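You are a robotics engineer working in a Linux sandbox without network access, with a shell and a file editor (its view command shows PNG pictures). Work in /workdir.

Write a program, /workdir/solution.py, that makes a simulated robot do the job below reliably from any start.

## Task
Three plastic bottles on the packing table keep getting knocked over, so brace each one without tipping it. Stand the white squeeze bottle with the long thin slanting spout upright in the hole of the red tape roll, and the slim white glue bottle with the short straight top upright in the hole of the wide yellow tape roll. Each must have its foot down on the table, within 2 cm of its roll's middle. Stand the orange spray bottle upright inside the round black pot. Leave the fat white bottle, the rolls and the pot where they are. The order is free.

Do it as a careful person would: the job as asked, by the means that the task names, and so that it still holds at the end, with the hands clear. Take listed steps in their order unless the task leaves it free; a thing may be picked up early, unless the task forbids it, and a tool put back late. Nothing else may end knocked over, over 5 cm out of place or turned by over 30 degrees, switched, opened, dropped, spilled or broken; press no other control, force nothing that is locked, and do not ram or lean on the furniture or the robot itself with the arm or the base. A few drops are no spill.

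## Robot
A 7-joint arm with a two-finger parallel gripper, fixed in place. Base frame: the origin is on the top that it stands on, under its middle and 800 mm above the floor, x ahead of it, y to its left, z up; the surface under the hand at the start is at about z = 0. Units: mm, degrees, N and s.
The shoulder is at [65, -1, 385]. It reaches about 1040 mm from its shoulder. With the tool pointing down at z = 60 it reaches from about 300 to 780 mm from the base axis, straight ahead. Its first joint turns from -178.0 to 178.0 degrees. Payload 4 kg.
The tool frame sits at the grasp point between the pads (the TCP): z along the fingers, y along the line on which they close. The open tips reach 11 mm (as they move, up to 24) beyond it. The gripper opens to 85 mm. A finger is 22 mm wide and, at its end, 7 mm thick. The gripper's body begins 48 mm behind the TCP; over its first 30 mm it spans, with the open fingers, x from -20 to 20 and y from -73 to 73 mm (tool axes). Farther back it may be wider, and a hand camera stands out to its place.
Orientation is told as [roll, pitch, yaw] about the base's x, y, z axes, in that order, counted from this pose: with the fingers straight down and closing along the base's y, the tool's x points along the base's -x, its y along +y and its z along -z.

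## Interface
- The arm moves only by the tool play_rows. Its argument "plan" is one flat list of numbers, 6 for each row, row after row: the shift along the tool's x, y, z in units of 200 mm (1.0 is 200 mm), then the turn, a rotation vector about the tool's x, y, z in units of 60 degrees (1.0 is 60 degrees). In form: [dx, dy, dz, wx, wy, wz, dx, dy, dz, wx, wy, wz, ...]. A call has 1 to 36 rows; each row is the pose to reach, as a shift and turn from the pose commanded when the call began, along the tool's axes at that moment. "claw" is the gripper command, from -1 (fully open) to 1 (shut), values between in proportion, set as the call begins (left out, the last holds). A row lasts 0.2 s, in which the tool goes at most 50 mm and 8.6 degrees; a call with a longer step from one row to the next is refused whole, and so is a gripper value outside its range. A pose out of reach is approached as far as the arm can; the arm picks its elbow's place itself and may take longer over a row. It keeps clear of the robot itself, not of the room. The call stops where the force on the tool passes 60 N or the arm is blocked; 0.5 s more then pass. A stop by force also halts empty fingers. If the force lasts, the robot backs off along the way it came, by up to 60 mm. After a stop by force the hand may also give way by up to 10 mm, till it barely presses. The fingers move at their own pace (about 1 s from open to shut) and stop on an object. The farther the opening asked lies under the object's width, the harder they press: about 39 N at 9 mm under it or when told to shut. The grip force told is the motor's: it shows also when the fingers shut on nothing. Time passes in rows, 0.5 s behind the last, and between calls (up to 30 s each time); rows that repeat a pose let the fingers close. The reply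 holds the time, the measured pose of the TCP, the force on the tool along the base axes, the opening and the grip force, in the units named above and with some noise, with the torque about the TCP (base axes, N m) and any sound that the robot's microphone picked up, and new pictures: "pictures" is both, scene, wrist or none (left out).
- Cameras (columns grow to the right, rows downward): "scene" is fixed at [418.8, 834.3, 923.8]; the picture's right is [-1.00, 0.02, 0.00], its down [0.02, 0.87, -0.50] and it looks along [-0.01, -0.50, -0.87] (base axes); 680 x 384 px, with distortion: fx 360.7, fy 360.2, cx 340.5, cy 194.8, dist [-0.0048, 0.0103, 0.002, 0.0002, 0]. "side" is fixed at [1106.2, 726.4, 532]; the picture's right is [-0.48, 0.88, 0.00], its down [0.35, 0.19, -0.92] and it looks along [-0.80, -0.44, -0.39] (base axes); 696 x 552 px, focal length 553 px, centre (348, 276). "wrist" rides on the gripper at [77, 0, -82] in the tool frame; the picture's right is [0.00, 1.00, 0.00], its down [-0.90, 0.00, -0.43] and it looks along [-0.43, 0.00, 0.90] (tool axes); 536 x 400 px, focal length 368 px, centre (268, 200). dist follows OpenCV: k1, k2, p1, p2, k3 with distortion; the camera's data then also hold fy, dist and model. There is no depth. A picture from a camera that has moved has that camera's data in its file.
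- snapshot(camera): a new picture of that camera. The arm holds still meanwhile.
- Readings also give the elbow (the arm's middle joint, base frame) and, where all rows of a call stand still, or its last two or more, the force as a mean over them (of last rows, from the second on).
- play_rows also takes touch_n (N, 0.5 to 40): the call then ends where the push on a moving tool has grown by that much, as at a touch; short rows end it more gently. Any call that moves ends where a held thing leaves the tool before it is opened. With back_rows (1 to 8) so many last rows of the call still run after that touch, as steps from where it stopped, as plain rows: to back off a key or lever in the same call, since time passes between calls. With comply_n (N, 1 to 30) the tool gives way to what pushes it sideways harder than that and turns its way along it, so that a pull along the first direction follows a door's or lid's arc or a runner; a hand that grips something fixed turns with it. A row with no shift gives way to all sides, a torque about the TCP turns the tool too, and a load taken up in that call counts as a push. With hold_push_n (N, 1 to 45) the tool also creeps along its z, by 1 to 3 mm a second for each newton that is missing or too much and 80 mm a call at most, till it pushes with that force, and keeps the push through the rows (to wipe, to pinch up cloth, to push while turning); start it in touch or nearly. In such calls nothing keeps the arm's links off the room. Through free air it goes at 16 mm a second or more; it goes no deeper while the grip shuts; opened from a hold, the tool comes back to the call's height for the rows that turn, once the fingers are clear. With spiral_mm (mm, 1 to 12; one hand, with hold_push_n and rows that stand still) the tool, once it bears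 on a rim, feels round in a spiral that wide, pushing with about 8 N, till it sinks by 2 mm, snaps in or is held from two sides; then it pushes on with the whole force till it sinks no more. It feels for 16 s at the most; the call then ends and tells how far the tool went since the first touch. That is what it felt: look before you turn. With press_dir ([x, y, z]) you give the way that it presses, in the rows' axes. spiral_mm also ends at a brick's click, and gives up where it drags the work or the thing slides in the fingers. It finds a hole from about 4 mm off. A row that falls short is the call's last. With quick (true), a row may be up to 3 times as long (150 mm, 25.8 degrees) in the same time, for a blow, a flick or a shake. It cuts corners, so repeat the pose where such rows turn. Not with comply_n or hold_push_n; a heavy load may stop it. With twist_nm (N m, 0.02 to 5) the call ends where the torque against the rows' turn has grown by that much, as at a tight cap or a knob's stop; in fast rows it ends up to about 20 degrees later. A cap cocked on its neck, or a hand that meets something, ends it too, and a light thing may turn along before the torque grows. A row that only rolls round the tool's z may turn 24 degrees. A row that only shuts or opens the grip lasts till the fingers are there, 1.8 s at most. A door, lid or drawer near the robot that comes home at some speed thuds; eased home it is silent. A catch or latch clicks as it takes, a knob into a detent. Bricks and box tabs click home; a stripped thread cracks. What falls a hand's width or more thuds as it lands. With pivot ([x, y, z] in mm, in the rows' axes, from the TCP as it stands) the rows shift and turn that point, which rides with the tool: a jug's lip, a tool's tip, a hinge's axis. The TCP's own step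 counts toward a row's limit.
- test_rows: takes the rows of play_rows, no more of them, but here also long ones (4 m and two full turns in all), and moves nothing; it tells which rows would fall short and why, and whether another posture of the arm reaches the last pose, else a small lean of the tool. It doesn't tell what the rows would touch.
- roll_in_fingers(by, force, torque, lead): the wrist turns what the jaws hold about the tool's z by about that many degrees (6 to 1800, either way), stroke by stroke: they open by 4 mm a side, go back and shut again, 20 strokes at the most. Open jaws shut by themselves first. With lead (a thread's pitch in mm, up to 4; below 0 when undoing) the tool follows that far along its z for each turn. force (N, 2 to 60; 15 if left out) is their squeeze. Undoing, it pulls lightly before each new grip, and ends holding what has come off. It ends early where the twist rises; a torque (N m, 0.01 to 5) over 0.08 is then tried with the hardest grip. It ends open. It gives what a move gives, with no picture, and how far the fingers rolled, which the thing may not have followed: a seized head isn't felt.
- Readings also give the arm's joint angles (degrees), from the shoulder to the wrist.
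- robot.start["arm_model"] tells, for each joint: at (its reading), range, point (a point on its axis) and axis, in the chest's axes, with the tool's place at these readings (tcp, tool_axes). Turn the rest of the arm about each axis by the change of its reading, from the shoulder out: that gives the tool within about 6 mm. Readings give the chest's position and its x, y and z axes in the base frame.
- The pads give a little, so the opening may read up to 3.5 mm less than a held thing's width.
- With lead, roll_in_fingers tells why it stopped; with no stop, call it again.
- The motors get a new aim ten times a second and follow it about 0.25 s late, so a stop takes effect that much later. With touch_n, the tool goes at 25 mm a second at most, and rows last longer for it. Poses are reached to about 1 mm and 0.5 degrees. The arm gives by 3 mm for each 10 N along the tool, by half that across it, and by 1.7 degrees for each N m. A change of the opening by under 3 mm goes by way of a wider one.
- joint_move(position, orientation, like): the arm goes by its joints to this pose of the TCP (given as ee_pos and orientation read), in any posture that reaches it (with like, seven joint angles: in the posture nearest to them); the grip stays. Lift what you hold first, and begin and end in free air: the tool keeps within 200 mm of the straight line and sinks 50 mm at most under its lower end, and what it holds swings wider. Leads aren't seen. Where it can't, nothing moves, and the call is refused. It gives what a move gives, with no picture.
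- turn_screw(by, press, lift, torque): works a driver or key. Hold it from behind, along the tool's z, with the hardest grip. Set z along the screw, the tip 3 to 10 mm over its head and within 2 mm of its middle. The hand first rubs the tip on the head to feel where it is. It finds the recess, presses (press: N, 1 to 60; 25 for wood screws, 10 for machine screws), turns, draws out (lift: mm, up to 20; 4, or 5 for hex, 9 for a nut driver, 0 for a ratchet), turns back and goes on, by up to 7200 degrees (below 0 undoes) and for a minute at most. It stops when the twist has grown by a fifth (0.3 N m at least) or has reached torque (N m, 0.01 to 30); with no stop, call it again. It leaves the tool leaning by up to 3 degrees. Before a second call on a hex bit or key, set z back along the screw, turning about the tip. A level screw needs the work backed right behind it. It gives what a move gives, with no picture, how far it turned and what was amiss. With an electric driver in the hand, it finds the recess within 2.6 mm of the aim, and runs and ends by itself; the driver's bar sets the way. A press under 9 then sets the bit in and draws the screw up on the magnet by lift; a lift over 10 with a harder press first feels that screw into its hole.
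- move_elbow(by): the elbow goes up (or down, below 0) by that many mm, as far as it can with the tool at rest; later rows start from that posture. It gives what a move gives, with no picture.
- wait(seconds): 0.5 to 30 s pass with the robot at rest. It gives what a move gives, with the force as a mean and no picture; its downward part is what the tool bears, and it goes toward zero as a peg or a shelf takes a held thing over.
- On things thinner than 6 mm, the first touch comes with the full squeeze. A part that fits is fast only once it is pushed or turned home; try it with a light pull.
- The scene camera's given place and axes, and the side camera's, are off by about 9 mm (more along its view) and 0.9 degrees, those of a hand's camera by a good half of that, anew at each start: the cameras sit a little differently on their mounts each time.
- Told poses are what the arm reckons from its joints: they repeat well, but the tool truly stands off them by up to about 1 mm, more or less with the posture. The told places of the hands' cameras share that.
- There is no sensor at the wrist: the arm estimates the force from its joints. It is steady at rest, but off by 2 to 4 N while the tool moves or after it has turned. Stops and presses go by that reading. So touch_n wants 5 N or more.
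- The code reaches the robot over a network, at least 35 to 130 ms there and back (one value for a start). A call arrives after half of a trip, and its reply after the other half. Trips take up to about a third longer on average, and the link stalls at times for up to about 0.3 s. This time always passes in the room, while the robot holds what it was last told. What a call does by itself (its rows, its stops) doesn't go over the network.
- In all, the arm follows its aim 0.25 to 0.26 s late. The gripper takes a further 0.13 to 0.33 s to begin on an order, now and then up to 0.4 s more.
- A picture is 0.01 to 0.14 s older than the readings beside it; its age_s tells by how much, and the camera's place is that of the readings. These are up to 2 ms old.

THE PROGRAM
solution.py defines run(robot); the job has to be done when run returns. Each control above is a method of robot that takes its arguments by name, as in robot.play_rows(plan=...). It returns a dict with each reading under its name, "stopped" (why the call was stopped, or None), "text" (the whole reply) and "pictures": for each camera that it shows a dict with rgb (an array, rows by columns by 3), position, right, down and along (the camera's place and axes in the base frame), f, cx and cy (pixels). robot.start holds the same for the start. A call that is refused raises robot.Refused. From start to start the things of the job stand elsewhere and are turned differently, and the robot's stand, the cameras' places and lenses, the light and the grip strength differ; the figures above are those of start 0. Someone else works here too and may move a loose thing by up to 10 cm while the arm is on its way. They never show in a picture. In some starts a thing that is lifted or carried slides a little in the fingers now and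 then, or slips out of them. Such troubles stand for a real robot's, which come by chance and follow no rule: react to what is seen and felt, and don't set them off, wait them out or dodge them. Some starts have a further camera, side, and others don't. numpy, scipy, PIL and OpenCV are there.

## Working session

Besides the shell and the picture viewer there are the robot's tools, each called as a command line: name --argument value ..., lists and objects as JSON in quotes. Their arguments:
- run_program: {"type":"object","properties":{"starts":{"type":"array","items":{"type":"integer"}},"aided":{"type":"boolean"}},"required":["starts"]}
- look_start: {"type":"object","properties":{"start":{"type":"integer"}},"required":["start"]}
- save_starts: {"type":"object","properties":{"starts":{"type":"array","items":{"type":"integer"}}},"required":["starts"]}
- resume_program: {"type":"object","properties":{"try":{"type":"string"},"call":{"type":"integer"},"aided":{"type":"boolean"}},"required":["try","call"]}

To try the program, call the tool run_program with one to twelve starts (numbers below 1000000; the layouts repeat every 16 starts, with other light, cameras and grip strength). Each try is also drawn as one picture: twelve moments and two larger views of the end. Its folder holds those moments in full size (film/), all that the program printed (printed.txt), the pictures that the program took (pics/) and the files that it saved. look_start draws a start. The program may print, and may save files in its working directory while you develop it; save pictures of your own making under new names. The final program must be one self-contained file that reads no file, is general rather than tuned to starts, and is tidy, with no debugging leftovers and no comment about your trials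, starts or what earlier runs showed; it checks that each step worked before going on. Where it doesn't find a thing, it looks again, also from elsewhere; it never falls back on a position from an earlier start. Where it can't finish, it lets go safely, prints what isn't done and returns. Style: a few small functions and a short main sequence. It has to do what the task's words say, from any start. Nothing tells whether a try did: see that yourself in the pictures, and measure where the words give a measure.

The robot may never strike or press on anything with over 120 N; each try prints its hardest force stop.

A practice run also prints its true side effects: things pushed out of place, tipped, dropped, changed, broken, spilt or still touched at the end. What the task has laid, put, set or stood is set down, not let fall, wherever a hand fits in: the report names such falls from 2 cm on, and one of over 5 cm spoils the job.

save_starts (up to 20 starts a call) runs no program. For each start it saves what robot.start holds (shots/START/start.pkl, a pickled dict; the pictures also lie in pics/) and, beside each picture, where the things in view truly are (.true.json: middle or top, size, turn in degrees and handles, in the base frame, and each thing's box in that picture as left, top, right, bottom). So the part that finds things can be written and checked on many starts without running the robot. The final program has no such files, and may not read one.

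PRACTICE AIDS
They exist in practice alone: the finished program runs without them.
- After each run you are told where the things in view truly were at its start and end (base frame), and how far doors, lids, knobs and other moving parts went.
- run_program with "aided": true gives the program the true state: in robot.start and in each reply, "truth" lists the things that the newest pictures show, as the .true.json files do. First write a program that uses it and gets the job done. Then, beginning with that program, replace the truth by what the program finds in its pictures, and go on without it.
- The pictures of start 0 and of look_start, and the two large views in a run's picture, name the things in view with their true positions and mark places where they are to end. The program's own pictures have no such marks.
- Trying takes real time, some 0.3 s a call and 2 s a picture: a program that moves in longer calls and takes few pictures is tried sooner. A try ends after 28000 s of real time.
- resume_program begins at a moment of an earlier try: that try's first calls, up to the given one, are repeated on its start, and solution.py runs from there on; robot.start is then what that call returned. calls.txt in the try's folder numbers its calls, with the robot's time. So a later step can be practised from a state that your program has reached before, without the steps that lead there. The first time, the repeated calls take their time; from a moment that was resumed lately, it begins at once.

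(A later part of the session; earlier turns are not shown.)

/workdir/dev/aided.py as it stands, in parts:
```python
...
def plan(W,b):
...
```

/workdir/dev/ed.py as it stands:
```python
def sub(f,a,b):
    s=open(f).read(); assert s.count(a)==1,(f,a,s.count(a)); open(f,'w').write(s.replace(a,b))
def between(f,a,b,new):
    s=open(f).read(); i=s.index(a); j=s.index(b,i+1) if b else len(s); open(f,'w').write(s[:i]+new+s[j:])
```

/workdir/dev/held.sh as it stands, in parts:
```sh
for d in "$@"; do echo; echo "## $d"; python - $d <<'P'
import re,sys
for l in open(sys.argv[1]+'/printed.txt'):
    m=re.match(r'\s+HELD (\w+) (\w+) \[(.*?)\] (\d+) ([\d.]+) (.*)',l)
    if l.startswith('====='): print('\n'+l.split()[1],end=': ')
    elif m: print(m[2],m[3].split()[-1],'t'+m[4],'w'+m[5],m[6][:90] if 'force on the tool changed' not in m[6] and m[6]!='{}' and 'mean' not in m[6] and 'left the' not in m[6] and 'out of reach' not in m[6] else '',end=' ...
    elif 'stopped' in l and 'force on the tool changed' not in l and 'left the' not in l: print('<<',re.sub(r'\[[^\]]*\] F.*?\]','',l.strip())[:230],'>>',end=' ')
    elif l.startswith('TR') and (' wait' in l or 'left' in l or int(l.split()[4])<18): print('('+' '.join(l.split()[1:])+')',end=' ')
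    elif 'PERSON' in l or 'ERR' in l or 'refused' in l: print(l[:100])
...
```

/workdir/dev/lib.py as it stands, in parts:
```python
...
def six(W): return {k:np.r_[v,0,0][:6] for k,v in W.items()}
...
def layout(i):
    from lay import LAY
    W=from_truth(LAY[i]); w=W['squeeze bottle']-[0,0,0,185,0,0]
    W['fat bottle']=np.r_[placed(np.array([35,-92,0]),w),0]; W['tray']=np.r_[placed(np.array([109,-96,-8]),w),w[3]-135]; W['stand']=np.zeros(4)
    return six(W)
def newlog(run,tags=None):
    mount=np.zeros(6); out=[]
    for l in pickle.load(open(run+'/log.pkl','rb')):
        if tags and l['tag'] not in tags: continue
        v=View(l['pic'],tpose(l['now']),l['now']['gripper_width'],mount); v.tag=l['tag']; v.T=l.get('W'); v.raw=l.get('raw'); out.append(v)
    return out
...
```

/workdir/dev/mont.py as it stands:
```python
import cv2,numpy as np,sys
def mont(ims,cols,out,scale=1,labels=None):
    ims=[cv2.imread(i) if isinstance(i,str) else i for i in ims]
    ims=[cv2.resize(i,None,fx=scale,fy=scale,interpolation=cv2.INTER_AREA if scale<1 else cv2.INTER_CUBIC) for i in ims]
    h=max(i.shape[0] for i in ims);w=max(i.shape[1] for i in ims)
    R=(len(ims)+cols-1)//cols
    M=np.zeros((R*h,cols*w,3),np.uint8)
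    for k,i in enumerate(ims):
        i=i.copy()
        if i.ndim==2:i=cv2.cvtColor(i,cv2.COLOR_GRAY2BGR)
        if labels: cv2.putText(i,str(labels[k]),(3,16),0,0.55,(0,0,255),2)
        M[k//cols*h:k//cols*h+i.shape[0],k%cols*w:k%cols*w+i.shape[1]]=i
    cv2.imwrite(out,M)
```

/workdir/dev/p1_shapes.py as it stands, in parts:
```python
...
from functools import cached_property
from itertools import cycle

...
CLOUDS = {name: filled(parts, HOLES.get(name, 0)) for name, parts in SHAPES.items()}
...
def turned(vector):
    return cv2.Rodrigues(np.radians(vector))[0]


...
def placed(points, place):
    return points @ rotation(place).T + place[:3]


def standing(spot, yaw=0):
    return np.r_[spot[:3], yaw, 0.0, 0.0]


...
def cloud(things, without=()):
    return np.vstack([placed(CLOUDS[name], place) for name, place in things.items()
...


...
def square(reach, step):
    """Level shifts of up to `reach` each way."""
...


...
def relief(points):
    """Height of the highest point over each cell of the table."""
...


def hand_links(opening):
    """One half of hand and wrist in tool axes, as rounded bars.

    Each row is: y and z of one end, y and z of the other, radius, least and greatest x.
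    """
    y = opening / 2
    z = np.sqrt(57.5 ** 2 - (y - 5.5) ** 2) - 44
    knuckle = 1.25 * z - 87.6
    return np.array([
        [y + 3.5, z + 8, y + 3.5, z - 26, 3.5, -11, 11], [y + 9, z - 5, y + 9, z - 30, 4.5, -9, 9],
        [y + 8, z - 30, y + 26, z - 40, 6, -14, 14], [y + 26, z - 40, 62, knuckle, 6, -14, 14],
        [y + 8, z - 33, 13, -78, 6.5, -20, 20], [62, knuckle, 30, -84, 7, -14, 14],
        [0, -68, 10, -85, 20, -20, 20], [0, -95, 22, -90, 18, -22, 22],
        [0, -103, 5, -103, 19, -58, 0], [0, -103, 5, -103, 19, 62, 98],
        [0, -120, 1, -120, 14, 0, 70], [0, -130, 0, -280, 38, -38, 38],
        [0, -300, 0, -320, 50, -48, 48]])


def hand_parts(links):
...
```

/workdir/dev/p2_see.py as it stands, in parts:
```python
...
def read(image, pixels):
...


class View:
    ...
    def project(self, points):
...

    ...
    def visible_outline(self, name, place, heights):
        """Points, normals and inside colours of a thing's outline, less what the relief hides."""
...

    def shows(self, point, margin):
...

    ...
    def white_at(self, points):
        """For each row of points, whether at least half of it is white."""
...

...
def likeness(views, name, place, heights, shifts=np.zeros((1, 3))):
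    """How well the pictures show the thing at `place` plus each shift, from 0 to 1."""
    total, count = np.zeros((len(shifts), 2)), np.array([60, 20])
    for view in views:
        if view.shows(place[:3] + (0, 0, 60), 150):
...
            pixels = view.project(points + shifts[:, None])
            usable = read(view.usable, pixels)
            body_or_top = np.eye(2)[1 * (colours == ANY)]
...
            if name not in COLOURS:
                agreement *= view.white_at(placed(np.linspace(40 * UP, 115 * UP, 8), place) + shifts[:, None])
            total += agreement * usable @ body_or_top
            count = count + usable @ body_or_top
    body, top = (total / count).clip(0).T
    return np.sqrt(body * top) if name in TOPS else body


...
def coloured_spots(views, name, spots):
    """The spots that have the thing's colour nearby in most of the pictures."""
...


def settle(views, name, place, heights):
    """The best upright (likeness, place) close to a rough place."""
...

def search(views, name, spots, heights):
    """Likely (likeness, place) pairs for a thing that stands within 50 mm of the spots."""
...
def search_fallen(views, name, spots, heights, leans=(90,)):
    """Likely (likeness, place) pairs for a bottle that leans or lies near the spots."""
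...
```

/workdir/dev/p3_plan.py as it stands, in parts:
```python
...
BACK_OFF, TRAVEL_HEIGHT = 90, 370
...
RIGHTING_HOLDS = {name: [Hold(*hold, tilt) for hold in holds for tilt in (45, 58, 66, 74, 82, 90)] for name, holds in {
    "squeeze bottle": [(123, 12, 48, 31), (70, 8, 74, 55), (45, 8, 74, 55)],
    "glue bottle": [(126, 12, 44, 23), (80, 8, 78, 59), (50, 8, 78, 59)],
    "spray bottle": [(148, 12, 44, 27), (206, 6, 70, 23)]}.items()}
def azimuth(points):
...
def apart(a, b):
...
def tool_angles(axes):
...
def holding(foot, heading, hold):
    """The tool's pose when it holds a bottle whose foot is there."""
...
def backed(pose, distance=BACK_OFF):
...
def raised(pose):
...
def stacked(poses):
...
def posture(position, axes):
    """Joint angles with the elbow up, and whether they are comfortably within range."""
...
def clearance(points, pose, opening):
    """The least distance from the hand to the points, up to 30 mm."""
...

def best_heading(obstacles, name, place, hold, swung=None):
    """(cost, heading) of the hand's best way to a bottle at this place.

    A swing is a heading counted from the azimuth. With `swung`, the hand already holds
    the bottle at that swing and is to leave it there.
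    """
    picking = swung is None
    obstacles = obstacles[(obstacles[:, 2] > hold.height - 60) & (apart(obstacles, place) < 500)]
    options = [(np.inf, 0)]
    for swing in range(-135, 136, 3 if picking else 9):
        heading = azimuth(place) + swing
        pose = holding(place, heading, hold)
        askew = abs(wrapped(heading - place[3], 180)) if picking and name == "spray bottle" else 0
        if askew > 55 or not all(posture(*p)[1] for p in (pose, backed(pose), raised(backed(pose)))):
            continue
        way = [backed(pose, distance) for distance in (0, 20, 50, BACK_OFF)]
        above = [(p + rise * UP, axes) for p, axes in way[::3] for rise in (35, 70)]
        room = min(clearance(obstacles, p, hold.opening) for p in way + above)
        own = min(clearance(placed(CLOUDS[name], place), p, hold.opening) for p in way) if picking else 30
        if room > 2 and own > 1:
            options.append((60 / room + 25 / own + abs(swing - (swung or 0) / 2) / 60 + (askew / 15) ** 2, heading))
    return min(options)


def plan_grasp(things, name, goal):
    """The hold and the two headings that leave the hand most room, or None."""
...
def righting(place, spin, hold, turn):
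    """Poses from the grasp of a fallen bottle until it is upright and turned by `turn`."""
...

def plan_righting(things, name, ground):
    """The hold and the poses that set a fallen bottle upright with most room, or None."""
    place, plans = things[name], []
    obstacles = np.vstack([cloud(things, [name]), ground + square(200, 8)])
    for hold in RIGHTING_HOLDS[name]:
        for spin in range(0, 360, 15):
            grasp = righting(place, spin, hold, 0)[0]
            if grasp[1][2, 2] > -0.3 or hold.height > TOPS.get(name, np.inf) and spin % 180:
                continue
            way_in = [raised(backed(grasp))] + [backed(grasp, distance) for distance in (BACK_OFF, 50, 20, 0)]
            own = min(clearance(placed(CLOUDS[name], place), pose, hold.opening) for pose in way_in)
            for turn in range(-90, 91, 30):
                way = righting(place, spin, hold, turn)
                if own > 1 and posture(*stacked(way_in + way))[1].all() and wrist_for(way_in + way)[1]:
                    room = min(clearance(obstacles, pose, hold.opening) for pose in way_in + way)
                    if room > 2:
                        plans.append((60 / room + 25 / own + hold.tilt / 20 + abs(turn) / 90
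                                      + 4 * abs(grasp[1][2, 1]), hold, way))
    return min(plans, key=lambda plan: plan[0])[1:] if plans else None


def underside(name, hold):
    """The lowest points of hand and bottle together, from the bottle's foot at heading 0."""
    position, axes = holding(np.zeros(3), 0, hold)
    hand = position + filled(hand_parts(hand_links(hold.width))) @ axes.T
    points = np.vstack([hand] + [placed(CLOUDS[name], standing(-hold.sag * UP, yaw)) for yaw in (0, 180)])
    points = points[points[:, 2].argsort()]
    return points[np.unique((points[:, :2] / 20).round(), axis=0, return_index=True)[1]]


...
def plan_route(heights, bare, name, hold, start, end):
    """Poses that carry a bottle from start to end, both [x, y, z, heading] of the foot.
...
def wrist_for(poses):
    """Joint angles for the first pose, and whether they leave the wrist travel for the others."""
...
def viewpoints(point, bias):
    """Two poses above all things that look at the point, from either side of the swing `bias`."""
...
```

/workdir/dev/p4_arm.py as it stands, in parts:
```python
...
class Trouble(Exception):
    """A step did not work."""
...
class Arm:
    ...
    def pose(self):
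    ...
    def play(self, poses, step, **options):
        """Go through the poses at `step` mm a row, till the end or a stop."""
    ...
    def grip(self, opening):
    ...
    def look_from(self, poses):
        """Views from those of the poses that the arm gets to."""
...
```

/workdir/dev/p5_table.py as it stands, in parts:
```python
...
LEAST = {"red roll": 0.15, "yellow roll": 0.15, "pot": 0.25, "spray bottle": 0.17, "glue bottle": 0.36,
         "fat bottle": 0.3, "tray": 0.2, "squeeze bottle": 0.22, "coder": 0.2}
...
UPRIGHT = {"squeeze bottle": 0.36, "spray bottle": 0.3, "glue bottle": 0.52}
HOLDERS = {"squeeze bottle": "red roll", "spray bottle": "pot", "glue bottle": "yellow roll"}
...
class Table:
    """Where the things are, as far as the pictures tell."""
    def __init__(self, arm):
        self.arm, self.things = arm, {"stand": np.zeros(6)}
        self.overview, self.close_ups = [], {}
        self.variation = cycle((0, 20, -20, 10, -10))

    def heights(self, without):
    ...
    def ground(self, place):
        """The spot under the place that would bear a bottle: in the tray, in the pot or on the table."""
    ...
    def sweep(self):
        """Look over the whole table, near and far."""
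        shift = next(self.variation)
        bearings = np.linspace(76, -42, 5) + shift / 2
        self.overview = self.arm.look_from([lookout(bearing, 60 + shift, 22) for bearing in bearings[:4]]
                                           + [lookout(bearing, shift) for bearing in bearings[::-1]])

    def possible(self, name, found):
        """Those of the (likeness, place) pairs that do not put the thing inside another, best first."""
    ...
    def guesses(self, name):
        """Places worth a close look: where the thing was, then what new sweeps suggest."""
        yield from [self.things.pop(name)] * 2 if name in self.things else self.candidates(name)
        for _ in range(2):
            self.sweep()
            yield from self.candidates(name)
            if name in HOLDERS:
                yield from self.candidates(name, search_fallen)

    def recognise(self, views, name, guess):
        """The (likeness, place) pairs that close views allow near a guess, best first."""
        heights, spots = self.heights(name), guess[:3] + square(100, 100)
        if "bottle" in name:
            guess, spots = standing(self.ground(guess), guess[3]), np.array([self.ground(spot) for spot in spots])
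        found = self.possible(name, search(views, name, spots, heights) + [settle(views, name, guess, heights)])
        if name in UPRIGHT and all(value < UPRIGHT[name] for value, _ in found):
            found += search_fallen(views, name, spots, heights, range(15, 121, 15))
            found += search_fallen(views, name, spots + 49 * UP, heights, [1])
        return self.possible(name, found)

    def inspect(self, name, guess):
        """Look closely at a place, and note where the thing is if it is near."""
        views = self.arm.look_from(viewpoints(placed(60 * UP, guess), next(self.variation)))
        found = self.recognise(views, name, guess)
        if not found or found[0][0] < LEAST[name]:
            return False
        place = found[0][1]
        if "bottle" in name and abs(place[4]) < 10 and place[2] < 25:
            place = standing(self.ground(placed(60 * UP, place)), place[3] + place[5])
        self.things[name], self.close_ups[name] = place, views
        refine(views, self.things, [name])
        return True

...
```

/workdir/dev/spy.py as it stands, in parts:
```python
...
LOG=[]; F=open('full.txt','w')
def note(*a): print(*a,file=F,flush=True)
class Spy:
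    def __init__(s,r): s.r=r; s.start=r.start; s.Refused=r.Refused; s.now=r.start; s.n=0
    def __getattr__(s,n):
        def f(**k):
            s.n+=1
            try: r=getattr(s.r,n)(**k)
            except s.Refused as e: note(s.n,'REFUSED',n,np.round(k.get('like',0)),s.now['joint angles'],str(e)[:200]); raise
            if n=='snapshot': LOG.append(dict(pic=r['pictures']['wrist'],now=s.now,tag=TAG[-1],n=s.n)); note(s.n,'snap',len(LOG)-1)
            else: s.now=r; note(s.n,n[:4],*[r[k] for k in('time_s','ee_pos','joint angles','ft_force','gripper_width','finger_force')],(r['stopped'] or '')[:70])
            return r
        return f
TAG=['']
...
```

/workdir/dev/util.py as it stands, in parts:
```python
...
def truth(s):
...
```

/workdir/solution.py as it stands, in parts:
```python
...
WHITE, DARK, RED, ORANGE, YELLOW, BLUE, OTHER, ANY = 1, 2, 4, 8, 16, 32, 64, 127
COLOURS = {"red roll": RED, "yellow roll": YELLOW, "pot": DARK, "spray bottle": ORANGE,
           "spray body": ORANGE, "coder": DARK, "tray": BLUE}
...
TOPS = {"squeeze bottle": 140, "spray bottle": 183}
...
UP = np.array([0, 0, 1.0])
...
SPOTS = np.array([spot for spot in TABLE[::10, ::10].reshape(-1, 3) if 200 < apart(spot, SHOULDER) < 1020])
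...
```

View /workdir/v/t15.png

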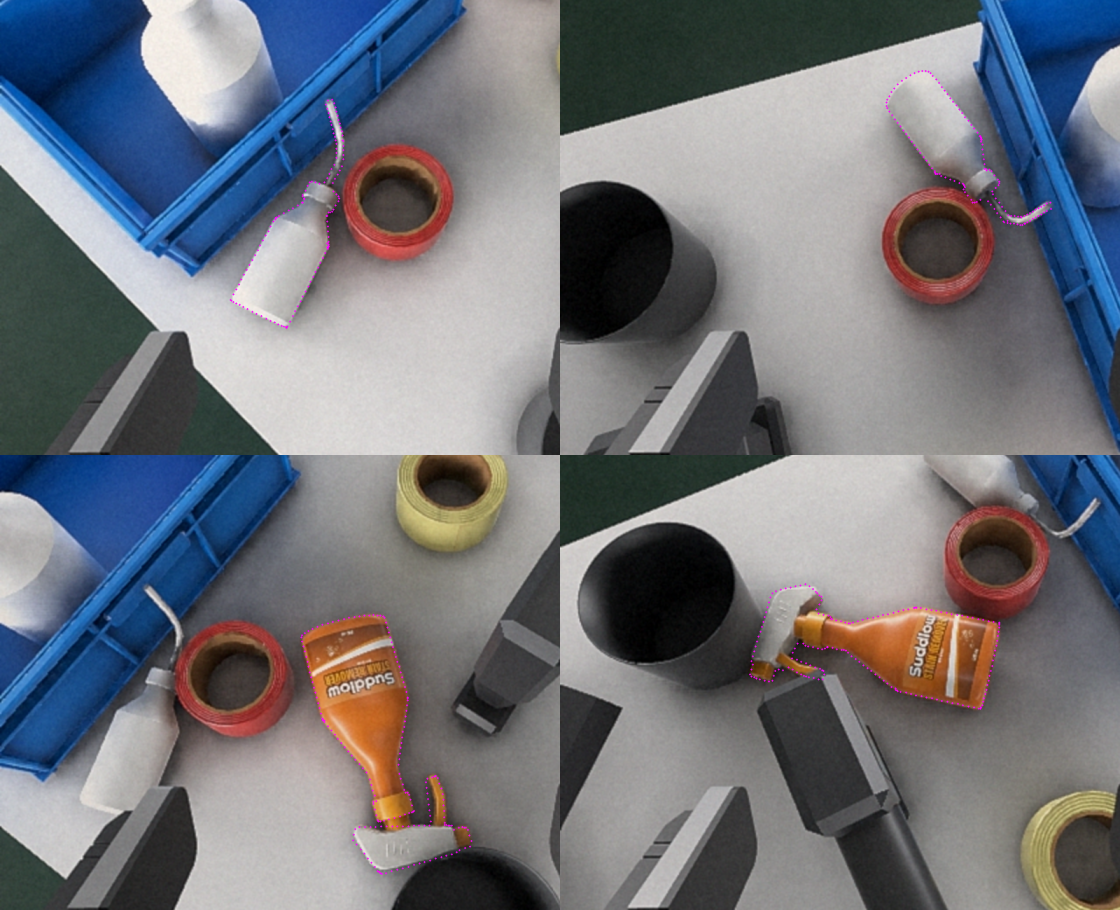

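```bash
cd /workdir/dev; export OMP_NUM_THREADS=1 OPENBLAS_NUM_THREADS=1; python - <<'E'
from ed import *
f='p2_see.py'
between(f,'def likeness','def best_first','''def likeness(views, name, place, heights, shifts=np.zeros((1, 3))):
    """How well the pictures show the thing at `place` plus each shift, from 0 to 1.

    A white bottle on the white table must also be white inside and have edges on all sides.
    """
    total, count = np.zeros((len(shifts), 2)), np.array([60, 20])
    for view in views:
        if view.shows(place[:3] + 60 * UP, 150):
            points, normals, colours = view.visible_outline(name, place, heights)
            pixels = view.project(points + shifts[:, None])
            usable, body_or_top = read(view.usable, pixels), np.eye(2)[1 * (colours == ANY)]
            agreement = view.agreement(pixels, normals, colours) * usable
            sums = agreement @ body_or_top
            if name not in COLOURS:
                sums -= abs(agreement * normals @ body_or_top) * BAL
                sums *= view.white_at(placed(np.linspace(40 * UP, 115 * UP, 8), place) + shifts[:, None])
            total, count = total + sums, count + usable @ body_or_top
    body, top = (total / count).clip(0).T
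    return np.sqrt(body * top) if name in TOPS else body


''')
E
cat > t17.py <<'E'
import lib
from lib import *
import itertools,re
lib.BAL=float(sys.argv[1])
def show(T,vs,n,g,fall=False):
    H=T.heights(n); sp=np.array([T.ground(s) for s in g[:3]+square(100,100)])
    f=T.possible(n,search_fallen(vs,n,sp,H,(30,60,90)) if fall else search(vs,n,sp,H))
    return '%.0f/%.0f'%(100*f[0][0],100*max([v for v,p in f if apart(p,f[0][1])>30]+[0])) if f else '-'
for k in (100,101,102,110):
    run='../runs/010_start%d'%k; V=newlog(run); W,m=eval(re.search(r'# survey  (.*\)) ',open(run+'/full.txt').read())[1]); V[0].mount[:]=m
    T=Table(None); T.things=six(W); o=''
    first={}
    for t,g in itertools.groupby(V,lambda v:v.tag): first.setdefault(t[8:],list(g)[:2])
    for n in ('squeeze bottle','glue bottle','fat bottle'):
        f=T.possible(n,search(V[:9],n,coloured_spots(V[:9],n,SPOTS),T.heights(n)))
        o+=' %s sweep %.0f/%.0f close '%(n[:2],100*max([v for v,p in f if apart(p,T.things[n])<20]+[0]),100*max([v for v,p in f if apart(p,T.things[n])>20]+[0]))+show(T,first[n],n,T.things[n])
    for n,m in (('squeeze bottle','glue bottle'),('glue bottle','squeeze bottle')):
        p=T.things.pop(m); o+=' %s-on-%s '%(n[:2],m[:2])+show(T,first[m],n,p); T.things[m]=p
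        o+=' fallen-none '+show(T,first['yellow roll'],n,T.things['yellow roll']-[100,0,0,0,0,0],True)
    print(lib.BAL,k,o,flush=True)
    if k==101:
        print(lib.BAL,'lying',show(T,V[34:36],'squeeze bottle',np.array([357,485,0]),True),'coil',[show(T,V[43:45],n,np.array([394,-208,0]),f) for n in('squeeze bottle','glue bottle') for f in(0,1)])
E
python t17.py 0 >/tmp/a & python t17.py 1 >/tmp/b; wait; cat /tmp/a /tmp/b
```

```text
0.0 100  sq sweep 40/30 close 50/25 gl sweep 70/27 close 72/14 fa sweep 55/27 close 55/17 sq-on-gl 40/27 fallen-none 32/23 gl-on-sq 20/18 fallen-none 33/31
0.0 101  sq sweep 40/29 close 42/12 gl sweep 68/26 close 70/18 fa sweep 59/27 close 59/16 sq-on-gl 28/21 fallen-none 18/13 gl-on-sq 29/13 fallen-none 16/10
0.0 lying 44/24 coil ['19/19', '35/33', '16/14', '25/24']
0.0 102  sq sweep 44/29 close 44/16 gl sweep 60/24 close 68/14 fa sweep 49/28 close 58/23 sq-on-gl 24/11 fallen-none 30/25 gl-on-sq 32/18 fallen-none 28/25
0.0 110  sq sweep 44/39 close 50/20 gl sweep 60/33 close 70/19 fa sweep 61/41 close 63/13 sq-on-gl 29/22 fallen-none 13/7 gl-on-sq 43/19 fallen-none 38/29
1.0 100  sq sweep 23/18 close 42/24 gl sweep 56/15 close 68/12 fa sweep 40/19 close 45/7 sq-on-gl 35/20 fallen-none 33/19 gl-on-sq 16/12 fallen-none 27/25bash:  3526 Killed                     python t17.py 1 > /tmp/b
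```

```bash
cd /workdir/dev; export OMP_NUM_THREADS=1 OPENBLAS_NUM_THREADS=1; python - <<'E'
from ed import *
f='p2_see.py'
sub(f,'''plus each shift, from 0 to 1.

    A white bottle on the white table must also be white inside and have edges on all sides.
    """''','plus each shift, from 0 to 1."""')
between(f,'            sums = agreement','    body, top','''            if name not in COLOURS:
                agreement *= view.white_at(placed(np.linspace(40 * UP, 115 * UP, 8), place) + shifts[:, None])
            total, count = total + agreement @ body_or_top, count + usable @ body_or_top
''')
sub('p1_shapes.py','[0, -300, 0, -320, 50, -48, 48]','[0, -300, 0, -320, 90, -48, 48]')
between('p3_plan.py','def plan_righting','def underside','''def plan_righting(things, name, ground):
    """The hold and the poses that set a fallen bottle upright with most room, or None."""
    place, obstacles, plans = things[name], cloud(things, [name]), []
    for hold, spin in product(RIGHTING_HOLDS[name], range(0, 360, 15)):
        grasp = righting(place, spin, hold, 0)[0]
        if grasp[1][2, 2] > -0.3 or hold.height > TOPS.get(name, np.inf) and spin % 180:
            continue
        way_in = [raised(backed(grasp))] + [backed(grasp, distance) for distance in (BACK_OFF, 50, 20, 0)]
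        own = min(clearance(placed(CLOUDS[name], place), pose, hold.opening) for pose in way_in)
        under = min(lowest(pose, hold.width) for pose in (grasp, holding(ground, 0, hold))) - ground[2]
        for turn in range(-90, 91, 30) if own > 1 and under > 3 else ():
            way = righting(place, spin, hold, turn)
            if posture(*stacked(way_in + way))[1].all() and wrist_for(way_in + way)[1]:
                room = min(clearance(obstacles, pose, hold.opening) for pose in way_in + way)
                awkward = hold.tilt / 15 + abs(turn) / 90 + 8 * abs(grasp[1][2, 1])
                plans += [(60 / room + 15 / own + 15 / under + awkward, hold, way)] if room > 2 else []
    return min(plans, key=lambda plan: plan[0])[1:] if plans else None


''')
sub('p3_plan.py','''        under = min(lowest(pose, hold.width) for pose in (grasp, holding(ground, 0, hold))) - ground[2]
''','''        under = min(lowest(pose, hold) for pose in (grasp, holding(ground, 0, hold))) - ground[2]
''')
sub('p3_plan.py','def best_heading','''def lowest(pose, hold):
    """The height of the hand's lowest point while it opens and closes."""
    corners = np.vstack(hand_parts(hand_links(hold.opening)) + hand_parts(hand_links(hold.width)))
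    return pose[0][2] + (corners @ pose[1][2]).min()


def best_heading''')
sub('p1_shapes.py','import cycle','import cycle, product')
between('p5_table.py','    def recognise','        place = found[0][1]','''    def recognise(self, views, name, guess, fallen=False):
        """The (likeness, place) pairs that close views allow near a guess, best first."""
        heights, spots = self.heights(name), guess[:3] + square(100, 100)
        if "bottle" in name:
            guess, spots = standing(self.ground(guess), guess[3]), np.array([self.ground(spot) for spot in spots])
        found = search(views, name, spots, heights) + [settle(views, name, guess, heights)]
        if fallen:
            found += [(value - 0.1, place) for lift, leans in ((0, range(15, 121, 15)), (49, [1]))
                      for value, place in search_fallen(views, name, spots + lift * UP, heights, leans)]
        return self.possible(name, found)

    def look_at(self, place):
        return self.arm.look_from(viewpoints(placed(60 * UP, place), next(self.variation)))

    def inspect(self, name, guess):
        """Look closely at a place, and note where the thing is if it is near."""
        views = self.look_at(guess)
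        found = self.recognise(views, name, guess)
        if all(value < UPRIGHT.get(name, LEAST[name]) for value, _ in found):
            views += self.look_at(guess)
            found = self.recognise(views, name, guess, fallen=name in UPRIGHT)
        if all(value < LEAST[name] for value, _ in found):
            return False
''')
sub('p5_table.py','[self.things.pop(name)] * 2','[self.things.pop(name)]')
sub('p5_table.py','cycle((0, 20, -20, 10, -10))','cycle((0, 30, -20, 20, -30))')
sub('p5_table.py','shift / 2','shift / 3')
s=open('lib.py').read()
s=s.replace("def newlog(run,tags=None):","def newlog(run,tags=None,ix=None):").replace("for l in pickle.load(open(run+'/log.pkl','rb')):\n","for i,l in enumerate(pickle.load(open(run+'/log.pkl','rb'))):\n        if ix is not None and i not in ix: continue\n")
s+='''
import re
np.set_printoptions(suppress=True,precision=1,linewidth=200)
def surveyed(run,ix):
    V=newlog(run,ix=ix); W,m=eval(re.search(r'# survey  (.*\\)) ',open(run+'/full.txt').read())[1]); V[0].mount[:]=m
    T=Table(None); T.things=six(W); return V,T
'''
open('lib.py','w').write(s)
s=open('spy.py').read()
s=s.replace("note(s.n,'snap',len(LOG)-1)","note(s.n,'snap',len(LOG)-1,truth(r))").replace("class Spy:",'''def truth(r):
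    t=r.get('truth') or []; t=t.get('things',[]) if isinstance(t,dict) else t
    return [(x['name'][:4],x['centre'],x['yaw'],x['tilt']) for x in t if 'centre' in x and x['name']=={'sq':'wash bottle','gl':'glue bottle','sp':'small spray bottle'}.get((TAG[-1]+'  ').split(' ')[1][:2])]
class Spy:''')
open('spy.py','w').write(s)
E
cat > drop.py <<'E'


# ---- practice only: let each bottle fall over once on its way, to test the recovery
_move=Arm.move; _transfer=transfer; DROPPED=set(); NOW=[None]
def transfer(arm,table,name):
    NOW[0]=name; _transfer(arm,table,name)
def move(self,poses,step=35,**o):
    if np.ndim(step) and NOW[0] not in DROPPED:
        DROPPED.add(NOW[0]); rng=np.random.default_rng(int(abs(self.pose[0].sum())*10))
        k=rng.integers(len(poses)//4,len(poses)); a=rng.uniform(0,6.28); p,R=poses[k]
        _move(self,poses[:k+1],step[:k+1])
        self.play([(p,turned(25*np.r_[np.cos(a),np.sin(a),0])@R)],20); self.grip(85); note('# DROP',NOW[0],p,np.degrees(a))
        raise Trouble('test drop')
    _move(self,poses,step,**o)
Arm.move=move
E
cat > t18.py <<'E'
from lib import *
for i in range(int(sys.argv[1]),16,2):
    W=layout(i); o=''
    if i==7: W['pot']=standing((20,320,0))
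    if i==11: W['pot']=standing((151,392,0)); W['red roll']=standing((359,449,0))
    for n,h in HOLDERS.items():
        goal=W[h][:3]; p=plan_grasp(W,n,goal)
        if not p: o+=' NONE|'; continue
        hold,pick,put=p; ob=cloud(W,[n]); H=relief(ob)
        r=plan_route(H,ndimage.distance_transform_edt(H==0)>5,n,hold,np.r_[W[n][:3],pick],np.r_[goal,put]); g=holding(W[n],pick,hold)
        q,ok=wrist_for([raised(backed(g)),backed(g),g]+r)
        o+=' t%d %d>%d cl%.0f/%.0f z%d%s%s%s|'%(hold.tilt,pick-azimuth(W[n]),put-azimuth(goal),clearance(ob,g,hold.opening),clearance(ob,holding(goal,put,hold),hold.opening),max(x[0][2] for x in r)-hold.height,'' if posture(*stacked(r))[1].all() else ' UNREACH',' flip'*int(q[5]<0),'' if ok else ' WRIST')
        W[n]=standing(goal,W[n][3]-pick+put)
    print(i,o,[(round(tool_angles(a)[0]-azimuth(W['pot'])),round(tool_angles(a)[1])) for p,a in viewpoints(W['pot'][:3]+60*UP,0)],flush=True)
E
python t18.py 0 >/tmp/a & python t18.py 1 >/tmp/b; wait; cat /tmp/a /tmp/b
```

```text
0  t67 -57>90 cl12/24 z231 flip| t30 -63>-81 cl30/30 z138| t45 0>54 cl30/14 z88| [(110, 35), (50, 45)]
2  t67 -54>-72 cl12/30 z231 UNREACH| t66 -45>36 cl30/30 z150 flip| t45 96>54 cl30/14 z88| [(40, 45), (-40, 30)]
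4  t67 -57>-45 cl12/30 z231 flip| t30 33>71 cl30/30 z241| t45 75>45 cl26/14 z88| [(-250, 40), (50, 45)]
6  t67 -60>-72 cl12/30 z273| t30 17>54 cl30/30 z138| t45 0>-18 cl30/14 z88| [(40, 50), (-40, 20)]
8  t67 -54>-81 cl12/30 z225| t30 -39>-72 cl30/30 z138| t45 0>-18 cl30/14 z88| [(100, 45), (50, 45)]
10  t67 -57>-72 cl12/30 z236| t54 66>45 cl30/30 z151 flip| t45 0>-54 cl30/14 z88| [(40, 45), (-40, 25)]
12  t67 -54>-81 cl12/30 z192 flip| t42 36>27 cl30/30 z152 UNREACH| t45 0>-99 cl30/14 z88| [(40, 45), (-40, 45)]
14  t67 -54>-27 cl12/30 z273 flip| t42 -42>-54 cl30/30 z137| t45 0>-18 cl30/14 z88| [(40, 50), (-40, 50)]
1  t64 -39>-18 cl9/30 z226 flip| t30 -48>-72 cl30/30 z138| t45 0>99 cl30/14 z117| [(50, 45), (-30, 10)]
3  t67 -54>-81 cl11/30 z225 UNREACH| t66 -33>-90 cl30/30 z238 flip| t45 0>-99 cl30/14 z88| [(110, 35), (50, 45)]
5  t67 -60>-36 cl12/30 z225 flip| t30 0>62 cl30/30 z138| t45 0>-63 cl30/14 z88| [(50, 45), (-30, 10)]
7  t67 -60>63 cl12/30 z219 flip| t30 39>63 cl30/30 z138| t45 9>45 cl30/14 z88| [(50, 45), (-30, 10)]
9  t64 -30>98 cl9/30 z213 flip| t30 -48>-27 cl30/30 z138| t45 51>-99 cl30/14 z137 flip| [(40, 45), (-40, 40)]
11  t67 -54>-63 cl11/30 z211 UNREACH flip| t30 53>45 cl30/30 z138| t45 51>27 cl30/14 z88 flip| [(40, 45), (-40, 20)]
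13  t64 -36>-18 cl9/30 z213 flip| t30 -39>54 cl30/30 z138| t45 0>-54 cl30/14 z88| [(60, 45), (-20, 15)]
15  t67 -57>-63 cl12/30 z219 flip| t30 24>72 cl30/30 z138| t45 87>54 cl30/14 z88| [(110, 35), (50, 45)]
```

```bash
cd /workdir/dev; cat p[1-9]_*.py spy.py drop.py > ../solution.py; cd /tmp; python /workdir/solution.py
```

```text
(no output)
```

run_program --starts '[16,17,18,19,22,23,27,28]' --aided true

```text
start 16: the program ran to its end; ended at 7419 s after 1708 calls; force stops 0; side effects: wash bottle tipped; sort tray was pushed out of place; wash bottle was dropped, not set down; picture: runs/011_start16/film.png
truly, at the start (base frame, mm): wash bottle middle [454.0, 670.0, 102.0], turned 5.0 degrees; packing table middle [1053.0, 545.0, -400.0], turned -135.0 degrees; glue bottle middle [767.0, 197.0, 68.0], turned 61.0 degrees; small spray bottle middle [612.0, 169.0, 112.0], turned 133.0 degrees; slop pot top [198.0, 247.0, 4.0], turned -120.0 degrees; hand coder middle [404.0, 148.0, 103.0], turned -135.0 degrees; small spray bottle trigger middle [633.0, 147.0, 180.0], turned to -0.0 degrees (shut 0.0, open 20.0); roll of packing tape middle [441.0, 407.0, 25.0], turned -135.0 degrees; slop pot middle [198.0, 247.0, 50.0], turned -120.0 degrees; tape roll middle [231.0, 405.0, 24.0], turned -135.0 degrees; alcohol bottle middle [509.0, 580.0, 103.0], turned -135.0 degrees; sorting tray middle [583.0, 576.0, 58.0], turned -135.0 degrees
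truly, at the end (base frame, mm): wash bottle middle [566.0, 360.0, 41.0], turned 47.0 degrees; packing table middle [1053.0, 545.0, -400.0], turned -135.0 degrees; glue bottle middle [593.0, 111.0, 68.0], turned 68.0 degrees; small spray bottle middle [206.0, 242.0, 116.0], turned 159.0 degrees; slop pot top [198.0, 247.0, 4.0], turned -120.0 degrees; small spray bottle trigger middle [235.0, 231.0, 184.0], turned to -0.0 degrees (shut 0.0, open 20.0); hand coder middle [404.0, 148.0, 103.0], turned -135.0 degrees; slop pot middle [198.0, 247.0, 50.0], turned -120.0 degrees; tape roll middle [231.0, 405.0, 24.0], turned -135.0 degrees; roll of packing tape middle [431.0, 403.0, 25.0], turned -138.0 degrees
truly, parts that move: small spray bottle trigger turns from 0 (shut) to 20 (open) degrees: -0 at the start, -0 to -0 on the way, -0 at the end
squeeze bottle: test drop
squeeze bottle: the hand has no room at the fallen bottle
squeeze bottle: the hand has no room at the fallen bottle
squeeze bottle: the hand has no room at the fallen bottle
squeeze bottle: the hand has no room at the fallen bottle
squeeze bottle: the hand has no room at the fallen bottle
spray bottle: stopped in row 19: the held thing left the tool
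glue bottle: test drop
glue bottle: the bottle is not where it was
glue bottle: the bottle is not where it was
glue bottle: the bottle is not where it was
glue bottle: the glue bottle is nowhere to be seen
squeeze bottle: the hand has no room at the fallen bottle
squeeze bottle: the hand has no room at the fallen bottle
squeeze bottle: the hand has no room at the fallen bottle
squeeze bottle: the hand has no room at the fallen bottle
squeeze bottle: the hand has no room at the fallen bottle
squeeze bottle: the hand has no room at the fallen bottle
squeeze bottle: the hand has no room at the fallen bottle
glue bottle: the bottle is not where it was
glue bottle: the bottle is not where it was
glue bottle: the glue bottle is nowhere to be seen
Not done: the squeeze bottle does not stand in the red roll.
Not done: the glue bottle does not stand in the yellow roll.

start 17: the program ran to its end; ended at 2198 s after 606 calls; force stops 0; side effects: wash bottle tipped; wash bottle was dropped, not set down; picture: runs/011_start17/film.png
truly, at the start (base frame, mm): wash bottle middle [454.0, 812.0, 102.0], turned 5.0 degrees; packing table middle [1053.0, 686.0, -400.0], turned -135.0 degrees; glue bottle middle [774.0, 79.0, 68.0], turned 125.0 degrees; small spray bottle middle [747.0, 372.0, 112.0], turned 159.0 degrees; slop pot top [199.0, 286.0, 4.0], turned -98.0 degrees; coiled green belt middle [594.0, -127.0, 10.0], turned -135.0 degrees; hand coder middle [404.0, 289.0, 103.0], turned -135.0 degrees; roll of packing tape middle [462.0, 384.0, 25.0], turned -135.0 degrees
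truly, at the end (base frame, mm): wash bottle middle [630.0, 802.0, 45.0], turned -145.0 degrees; packing table middle [1053.0, 686.0, -400.0], turned -135.0 degrees; glue bottle middle [464.0, 382.0, 68.0], turned -91.0 degrees; small spray bottle middle [209.0, 285.0, 116.0], turned 172.0 degrees; small spray bottle trigger middle [239.0, 281.0, 184.0], turned to -0.0 degrees (shut 0.0, open 20.0); hand coder middle [404.0, 289.0, 103.0], turned -135.0 degrees; slop pot middle [199.0, 286.0, 50.0], turned -98.0 degrees; roll of packing tape middle [462.0, 384.0, 25.0], turned -135.0 degrees; tape roll middle [279.0, 646.0, 24.0], turned -135.0 degrees
truly, parts that move: small spray bottle trigger turns from 0 (shut) to 20 (open) degrees: -0 at the start, -0 to -0 on the way, -0 at the end
squeeze bottle: stopped in row 6: the held thing left the tool
squeeze bottle: the hand has no room at the fallen bottle
squeeze bottle: the hand has no room at the fallen bottle
squeeze bottle: the hand has no room at the fallen bottle
squeeze bottle: the hand has no room at the fallen bottle
squeeze bottle: the hand has no room at the fallen bottle
squeeze bottle: the hand has no room at the fallen bottle
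spray bottle: test drop
glue bottle: test drop
squeeze bottle: the hand has no room at the fallen bottle
squeeze bottle: the hand has no room at the fallen bottle
squeeze bottle: the hand has no room at the fallen bottle
squeeze bottle: the hand has no room at the fallen bottle
squeeze bottle: the hand has no room at the fallen bottle
squeeze bottle: the hand has no room at the fallen bottle
squeeze bottle: the hand has no room at the fallen bottle
Not done: the squeeze bottle does not stand in the red roll.

start 18: the program ran to its end; ended at 2964 s after 703 calls; force stops 0; side effects: glue flask tipped; spray bottle tipped; wide tape was pushed out of place; glue flask was dropped, not set down; spray bottle was dropped, not set down; picture: runs/011_start18/film.png
truly, at the start (base frame, mm): wash bottle middle [524.0, 670.0, 102.0], turned 5.0 degrees; packing table middle [1124.0, 545.0, -400.0], turned -135.0 degrees; glue bottle middle [630.0, 55.0, 68.0], turned 156.0 degrees; small spray bottle middle [920.0, 243.0, 112.0], turned 101.0 degrees; hand coder middle [474.0, 148.0, 103.0], turned -135.0 degrees; tape roll middle [556.0, 254.0, 24.0], turned -135.0 degrees; roll of packing tape middle [749.0, 265.0, 25.0], turned -135.0 degrees; slop pot middle [252.0, 444.0, 50.0], turned -79.0 degrees; alcohol bottle middle [580.0, 580.0, 103.0], turned -135.0 degrees; small spray bottle trigger middle [926.0, 213.0, 180.0], turned to -0.0 degrees (shut 0.0, open 20.0)
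truly, at the end (base frame, mm): wash bottle middle [527.0, 266.0, 94.0], turned -34.0 degrees; packing table middle [1124.0, 545.0, -400.0], turned -135.0 degrees; glue bottle middle [966.0, 25.0, 29.0], turned 22.0 degrees; small spray bottle middle [711.0, 126.0, 23.0], turned 86.0 degrees; small spray bottle trigger middle [776.0, 91.0, 18.0], turned to -0.0 degrees (shut 0.0, open 20.0); roll of packing tape middle [898.0, 386.0, 25.0], turned 46.0 degrees; hand coder middle [474.0, 148.0, 103.0], turned -135.0 degrees; tape roll middle [549.0, 257.0, 24.0], turned -135.0 degrees
truly, parts that move: small spray bottle trigger turns from 0 (shut) to 20 (open) degrees: -0 at the start, -0 to -0 on the way, -0 at the end
squeeze bottle: test drop
spray bottle: test drop
spray bottle: the hand has no room at the fallen bottle
spray bottle: the hand has no room at the fallen bottle
spray bottle: the hand has no room at the fallen bottle
spray bottle: the hand has no room at the fallen bottle
spray bottle: the hand has no room at the fallen bottle
spray bottle: the hand has no room at the fallen bottle
glue bottle: test drop
glue bottle: the hand did not arrive
glue bottle: the hand has no room at the fallen bottle
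glue bottle: the hand has no room at the fallen bottle
glue bottle: the hand has no room at the fallen bottle
glue bottle: the hand has no room at the fallen bottle
glue bottle: the hand has no room at the fallen bottle
spray bottle: the hand has no room at the fallen bottle
spray bottle: the hand has no room at the fallen bottle
spray bottle: the hand has no room at the fallen bottle
spray bottle: the hand has no room at the fallen bottle
spray bottle: the hand has no room at the fallen bottle
spray bottle: the hand has no room at the fallen bottle
spray bottle: the hand has no room at the fallen bottle
glue bottle: the hand has no room at the fallen bottle
glue bottle: the hand has no room at the fallen bottle
glue bottle: the hand has no room at the fallen bottle
glue bottle: the hand has no room at the fallen bottle
glue bottle: the hand has no room at the fallen bottle
glue bottle: the hand has no room at the fallen bottle
glue bottle: the hand has no room at the fallen bottle
Not done: the spray bottle does not stand in the pot.
Not done: the glue bottle does not stand in the yellow roll.

start 19: the program ran to its end; ended at 1937 s after 517 calls; force stops 0; side effects: spray bottle tipped; spray bottle was dropped, not set down; picture: runs/011_start19/film.png
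truly, at the start (base frame, mm): wash bottle middle [489.0, 705.0, 102.0], turned 5.0 degrees; packing table middle [1089.0, 580.0, -400.0], turned -135.0 degrees; glue bottle middle [958.0, 80.0, 68.0], turned -149.0 degrees; small spray bottle middle [891.0, 454.0, 112.0], turned 143.0 degrees; hand coder middle [439.0, 183.0, 103.0], turned -135.0 degrees; roll of packing tape middle [445.0, 318.0, 25.0], turned -135.0 degrees; slop pot middle [242.0, 211.0, 50.0], turned -116.0 degrees; tape roll middle [285.0, 540.0, 24.0], turned -135.0 degrees; alcohol bottle middle [544.0, 615.0, 103.0], turned -135.0 degrees; sorting tray middle [619.0, 612.0, 58.0], turned -135.0 degrees
truly, at the end (base frame, mm): wash bottle middle [273.0, 524.0, 94.0], turned 143.0 degrees; packing table middle [1089.0, 580.0, -400.0], turned -135.0 degrees; glue bottle middle [445.0, 318.0, 68.0], turned 149.0 degrees; small spray bottle middle [273.0, 67.0, 22.0], turned 120.0 degrees; slop pot top [197.0, 201.0, 4.0], turned -132.0 degrees; hand coder middle [435.0, 186.0, 103.0], turned -147.0 degrees; slop pot middle [197.0, 201.0, 50.0], turned -132.0 degrees; roll of packing tape middle [446.0, 319.0, 25.0], turned -135.0 degrees; tape roll middle [258.0, 538.0, 24.0], turned -143.0 degrees
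truly, parts that move: small spray bottle trigger turns from 0 (shut) to 20 (open) degrees: -0 at the start, -0 to -0 on the way, -0 at the end
squeeze bottle: test drop
spray bottle: test drop
spray bottle: the hand has no room at the fallen bottle
spray bottle: the hand has no room at the fallen bottle
spray bottle: the hand has no room at the fallen bottle
spray bottle: the hand has no room at the fallen bottle
spray bottle: the hand has no room at the fallen bottle
spray bottle: the hand has no room at the fallen bottle
glue bottle: test drop
spray bottle: the hand has no room at the fallen bottle
spray bottle: the hand has no room at the fallen bottle
spray bottle: the hand has no room at the fallen bottle
spray bottle: the hand has no room at the fallen bottle
spray bottle: the hand has no room at the fallen bottle
spray bottle: the hand has no room at the fallen bottle
spray bottle: the hand has no room at the fallen bottle
Not done: the spray bottle does not stand in the pot.

start 22: the program ran to its end; ended at 3715 s after 910 calls; force stops 0; side effects: glue flask tipped; spray bottle tipped; spray bottle on the floor; spray bottle was dropped, not set down; glue flask was dropped, not set down; picture: runs/011_start22/film.png
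truly, at the start (base frame, mm): wash bottle middle [418.0, 705.0, 102.0], turned 5.0 degrees; packing table middle [1018.0, 580.0, -400.0], turned -135.0 degrees; glue bottle middle [725.0, 173.0, 68.0], turned -70.0 degrees; small spray bottle middle [778.0, 436.0, 112.0], turned 52.0 degrees; slop pot top [133.0, 368.0, 4.0], turned 8.0 degrees; slop pot middle [133.0, 368.0, 50.0], turned 8.0 degrees; hand coder middle [368.0, 183.0, 103.0], turned -135.0 degrees; tape roll middle [307.0, 542.0, 24.0], turned -135.0 degrees
truly, at the end (base frame, mm): wash bottle middle [297.0, 559.0, 94.0], turned -55.0 degrees; packing table middle [1018.0, 580.0, -400.0], turned -135.0 degrees; glue bottle middle [591.0, 344.0, 30.0], turned -89.0 degrees; small spray bottle middle [66.0, 603.0, -715.0], turned 117.0 degrees; alcohol bottle middle [488.0, 608.0, 103.0], turned -136.0 degrees; roll of packing tape middle [401.0, 446.0, 25.0], turned -135.0 degrees; hand coder middle [368.0, 183.0, 103.0], turned -135.0 degrees; tape roll middle [307.0, 542.0, 24.0], turned -135.0 degrees; sorting tray middle [547.0, 612.0, 58.0], turned -135.0 degrees; slop pot middle [133.0, 368.0, 50.0], turned 8.0 degrees
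truly, parts that move: small spray bottle trigger turns from 0 (shut) to 20 (open) degrees: -0 at the start, -0 to -0 on the way, -0 at the end
squeeze bottle: test drop
spray bottle: test drop
spray bottle: the bottle is not where it was
spray bottle: the bottle is not where it was
spray bottle: the bottle is not where it was
spray bottle: the bottle is not where it was
spray bottle: the bottle is not where it was
spray bottle: the bottle is not where it was
glue bottle: test drop
glue bottle: the hand has no room at the fallen bottle
glue bottle: the hand has no room at the fallen bottle
glue bottle: the hand has no room at the fallen bottle
glue bottle: the hand has no room at the fallen bottle
glue bottle: the hand has no room at the fallen bottle
glue bottle: the hand has no room at the fallen bottle
spray bottle: the bottle is not where it was
spray bottle: the bottle is not where it was
spray bottle: the bottle is not where it was
spray bottle: the bottle is not where it was
spray bottle: the bottle is not where it was
spray bottle: the bottle is not where it was
spray bottle: the bottle is not where it was
glue bottle: the hand has no room at the fallen bottle
glue bottle: the hand has no room at the fallen bottle
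glue bottle: the hand has no room at the fallen bottle
glue bottle: the fingers do not hold the bottle as they should
glue bottle: the hand has no room at the fallen bottle
glue bottle: the hand has no room at the fallen bottle
glue bottle: the hand has no room at the fallen bottle
Not done: the spray bottle does not stand in the pot.
Not done: the glue bottle does not stand in the yellow roll.

start 23: the program ran to its end; ended at 1373 s after 396 calls; force stops 0; side effects: spray bottle was dropped, not set down; picture: runs/011_start23/film.png
truly, at the start (base frame, mm): wash bottle middle [418.0, 705.0, 102.0], turned 5.0 degrees; packing table middle [1018.0, 580.0, -400.0], turned -135.0 degrees; glue bottle middle [613.0, 95.0, 68.0], turned -67.0 degrees; small spray bottle middle [743.0, 121.0, 112.0], turned 51.0 degrees; slop pot top [20.0, 320.0, 4.0], turned 15.0 degrees; hand coder middle [368.0, 183.0, 103.0], turned -135.0 degrees; alcohol bottle middle [474.0, 615.0, 103.0], turned -135.0 degrees; roll of packing tape middle [552.0, 237.0, 25.0], turned -135.0 degrees; tape roll middle [274.0, 515.0, 24.0], turned -135.0 degrees; sorting tray middle [548.0, 612.0, 58.0], turned -135.0 degrees; small spray bottle trigger middle [724.0, 98.0, 180.0], turned to -0.0 degrees (shut 0.0, open 20.0)
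truly, at the end (base frame, mm): wash bottle middle [254.0, 513.0, 94.0], turned 33.0 degrees; packing table middle [1018.0, 580.0, -400.0], turned -135.0 degrees; glue bottle middle [550.0, 240.0, 68.0], turned 170.0 degrees; small spray bottle middle [-7.0, 282.0, 116.0], turned 112.0 degrees; hand coder middle [368.0, 183.0, 103.0], turned -135.0 degrees; roll of packing tape middle [552.0, 237.0, 25.0], turned -135.0 degrees; small spray bottle trigger middle [5.0, 253.0, 184.0], turned to -0.0 degrees (shut 0.0, open 20.0)
truly, parts that move: small spray bottle trigger turns from 0 (shut) to 20 (open) degrees: -0 at the start, -0 to -0 on the way, -0 at the end
squeeze bottle: test drop
squeeze bottle: the hand has no room at the fallen bottle
squeeze bottle: the fingers do not hold the bottle as they should
spray bottle: test drop
glue bottle: test drop

start 27: the program ran to its end; ended at 2285 s after 583 calls; force stops 0; side effects: glue flask tipped; picture: runs/011_start27/film.png
truly, at the start (base frame, mm): wash bottle middle [489.0, 705.0, 102.0], turned 5.0 degrees; packing table middle [1089.0, 580.0, -400.0], turned -135.0 degrees; glue bottle middle [600.0, 48.0, 68.0], turned 24.0 degrees; small spray bottle middle [668.0, 205.0, 112.0], turned -106.0 degrees; slop pot top [152.0, 392.0, 4.0], turned -52.0 degrees; small spray bottle trigger middle [677.0, 234.0, 180.0], turned to -0.0 degrees (shut 0.0, open 20.0); hand coder middle [439.0, 183.0, 103.0], turned -135.0 degrees; coiled green belt middle [629.0, -233.0, 10.0], turned -135.0 degrees; roll of packing tape middle [783.0, 267.0, 25.0], turned -135.0 degrees
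truly, at the end (base frame, mm): wash bottle middle [365.0, 430.0, 94.0], turned 106.0 degrees; packing table middle [1089.0, 580.0, -400.0], turned -135.0 degrees; glue bottle middle [821.0, 152.0, 29.0], turned 136.0 degrees; small spray bottle middle [153.0, 398.0, 116.0], turned -49.0 degrees; hand coder middle [439.0, 183.0, 103.0], turned -135.0 degrees; roll of packing tape middle [784.0, 272.0, 25.0], turned -135.0 degrees
truly, parts that move: small spray bottle trigger turns from 0 (shut) to 20 (open) degrees: -0 at the start, -0 to -0 on the way, -0 at the end
squeeze bottle: test drop
spray bottle: test drop
spray bottle: the bottle is not where it was
glue bottle: test drop
glue bottle: the hand has no room at the fallen bottle
glue bottle: the hand has no room at the fallen bottle
glue bottle: the hand has no room at the fallen bottle
glue bottle: the hand has no room at the fallen bottle
glue bottle: the hand has no room at the fallen bottle
glue bottle: the hand has no room at the fallen bottle
glue bottle: the hand has no room at the fallen bottle
glue bottle: the hand has no room at the fallen bottle
glue bottle: the hand has no room at the fallen bottle
glue bottle: the hand has no room at the fallen bottle
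glue bottle: the hand has no room at the fallen bottle
glue bottle: the hand has no room at the fallen bottle
glue bottle: the hand has no room at the fallen bottle
Not done: the glue bottle does not stand in the yellow roll.

start 28: the program ran to its end; ended at 2569 s after 668 calls; force stops 0; side effects: none; picture: runs/011_start28/film.png
truly, at the start (base frame, mm): wash bottle middle [489.0, 635.0, 102.0], turned 5.0 degrees; packing table middle [1089.0, 509.0, -400.0], turned -135.0 degrees; glue bottle middle [752.0, 157.0, 68.0], turned 166.0 degrees; small spray bottle middle [857.0, 348.0, 112.0], turned 62.0 degrees; slop pot top [385.0, 405.0, 4.0], turned -113.0 degrees; slop pot middle [385.0, 405.0, 50.0], turned -113.0 degrees; tape roll middle [267.0, 200.0, 24.0], turned -135.0 degrees
truly, at the end (base frame, mm): wash bottle middle [279.0, 178.0, 94.0], turned 125.0 degrees; packing table middle [1089.0, 509.0, -400.0], turned -135.0 degrees; glue bottle middle [545.0, 201.0, 68.0], turned 140.0 degrees; small spray bottle middle [407.0, 368.0, 116.0], turned 65.0 degrees; small spray bottle trigger middle [394.0, 340.0, 184.0], turned to -0.0 degrees (shut 0.0, open 20.0); hand coder middle [439.0, 113.0, 103.0], turned -135.0 degrees; slop pot middle [414.0, 373.0, 50.0], turned -100.0 degrees; tape roll middle [269.0, 194.0, 24.0], turned -140.0 degrees; roll of packing tape middle [544.0, 200.0, 25.0], turned -135.0 degrees; alcohol bottle middle [544.0, 545.0, 103.0], turned -135.0 degrees
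truly, parts that move: small spray bottle trigger turns from 0 (shut) to 20 (open) degrees: -0 at the start, -0 to -0 on the way, -0 at the end
squeeze bottle: test drop
squeeze bottle: row 1 steps farther than a row can; nothing moved
squeeze bottle: the hand has no room at the fallen bottle
squeeze bottle: the hand has no room at the fallen bottle
squeeze bottle: the hand has no room at the fallen bottle
squeeze bottle: the hand has no room at the fallen bottle
squeeze bottle: the hand has no room at the fallen bottle
spray bottle: test drop
spray bottle: the spray bottle is nowhere to be seen
glue bottle: test drop
squeeze bottle: the hand has no room at the fallen bottle
squeeze bottle: the hand has no room at the fallen bottle
squeeze bottle: stopped in row 7: the held thing left the tool
```

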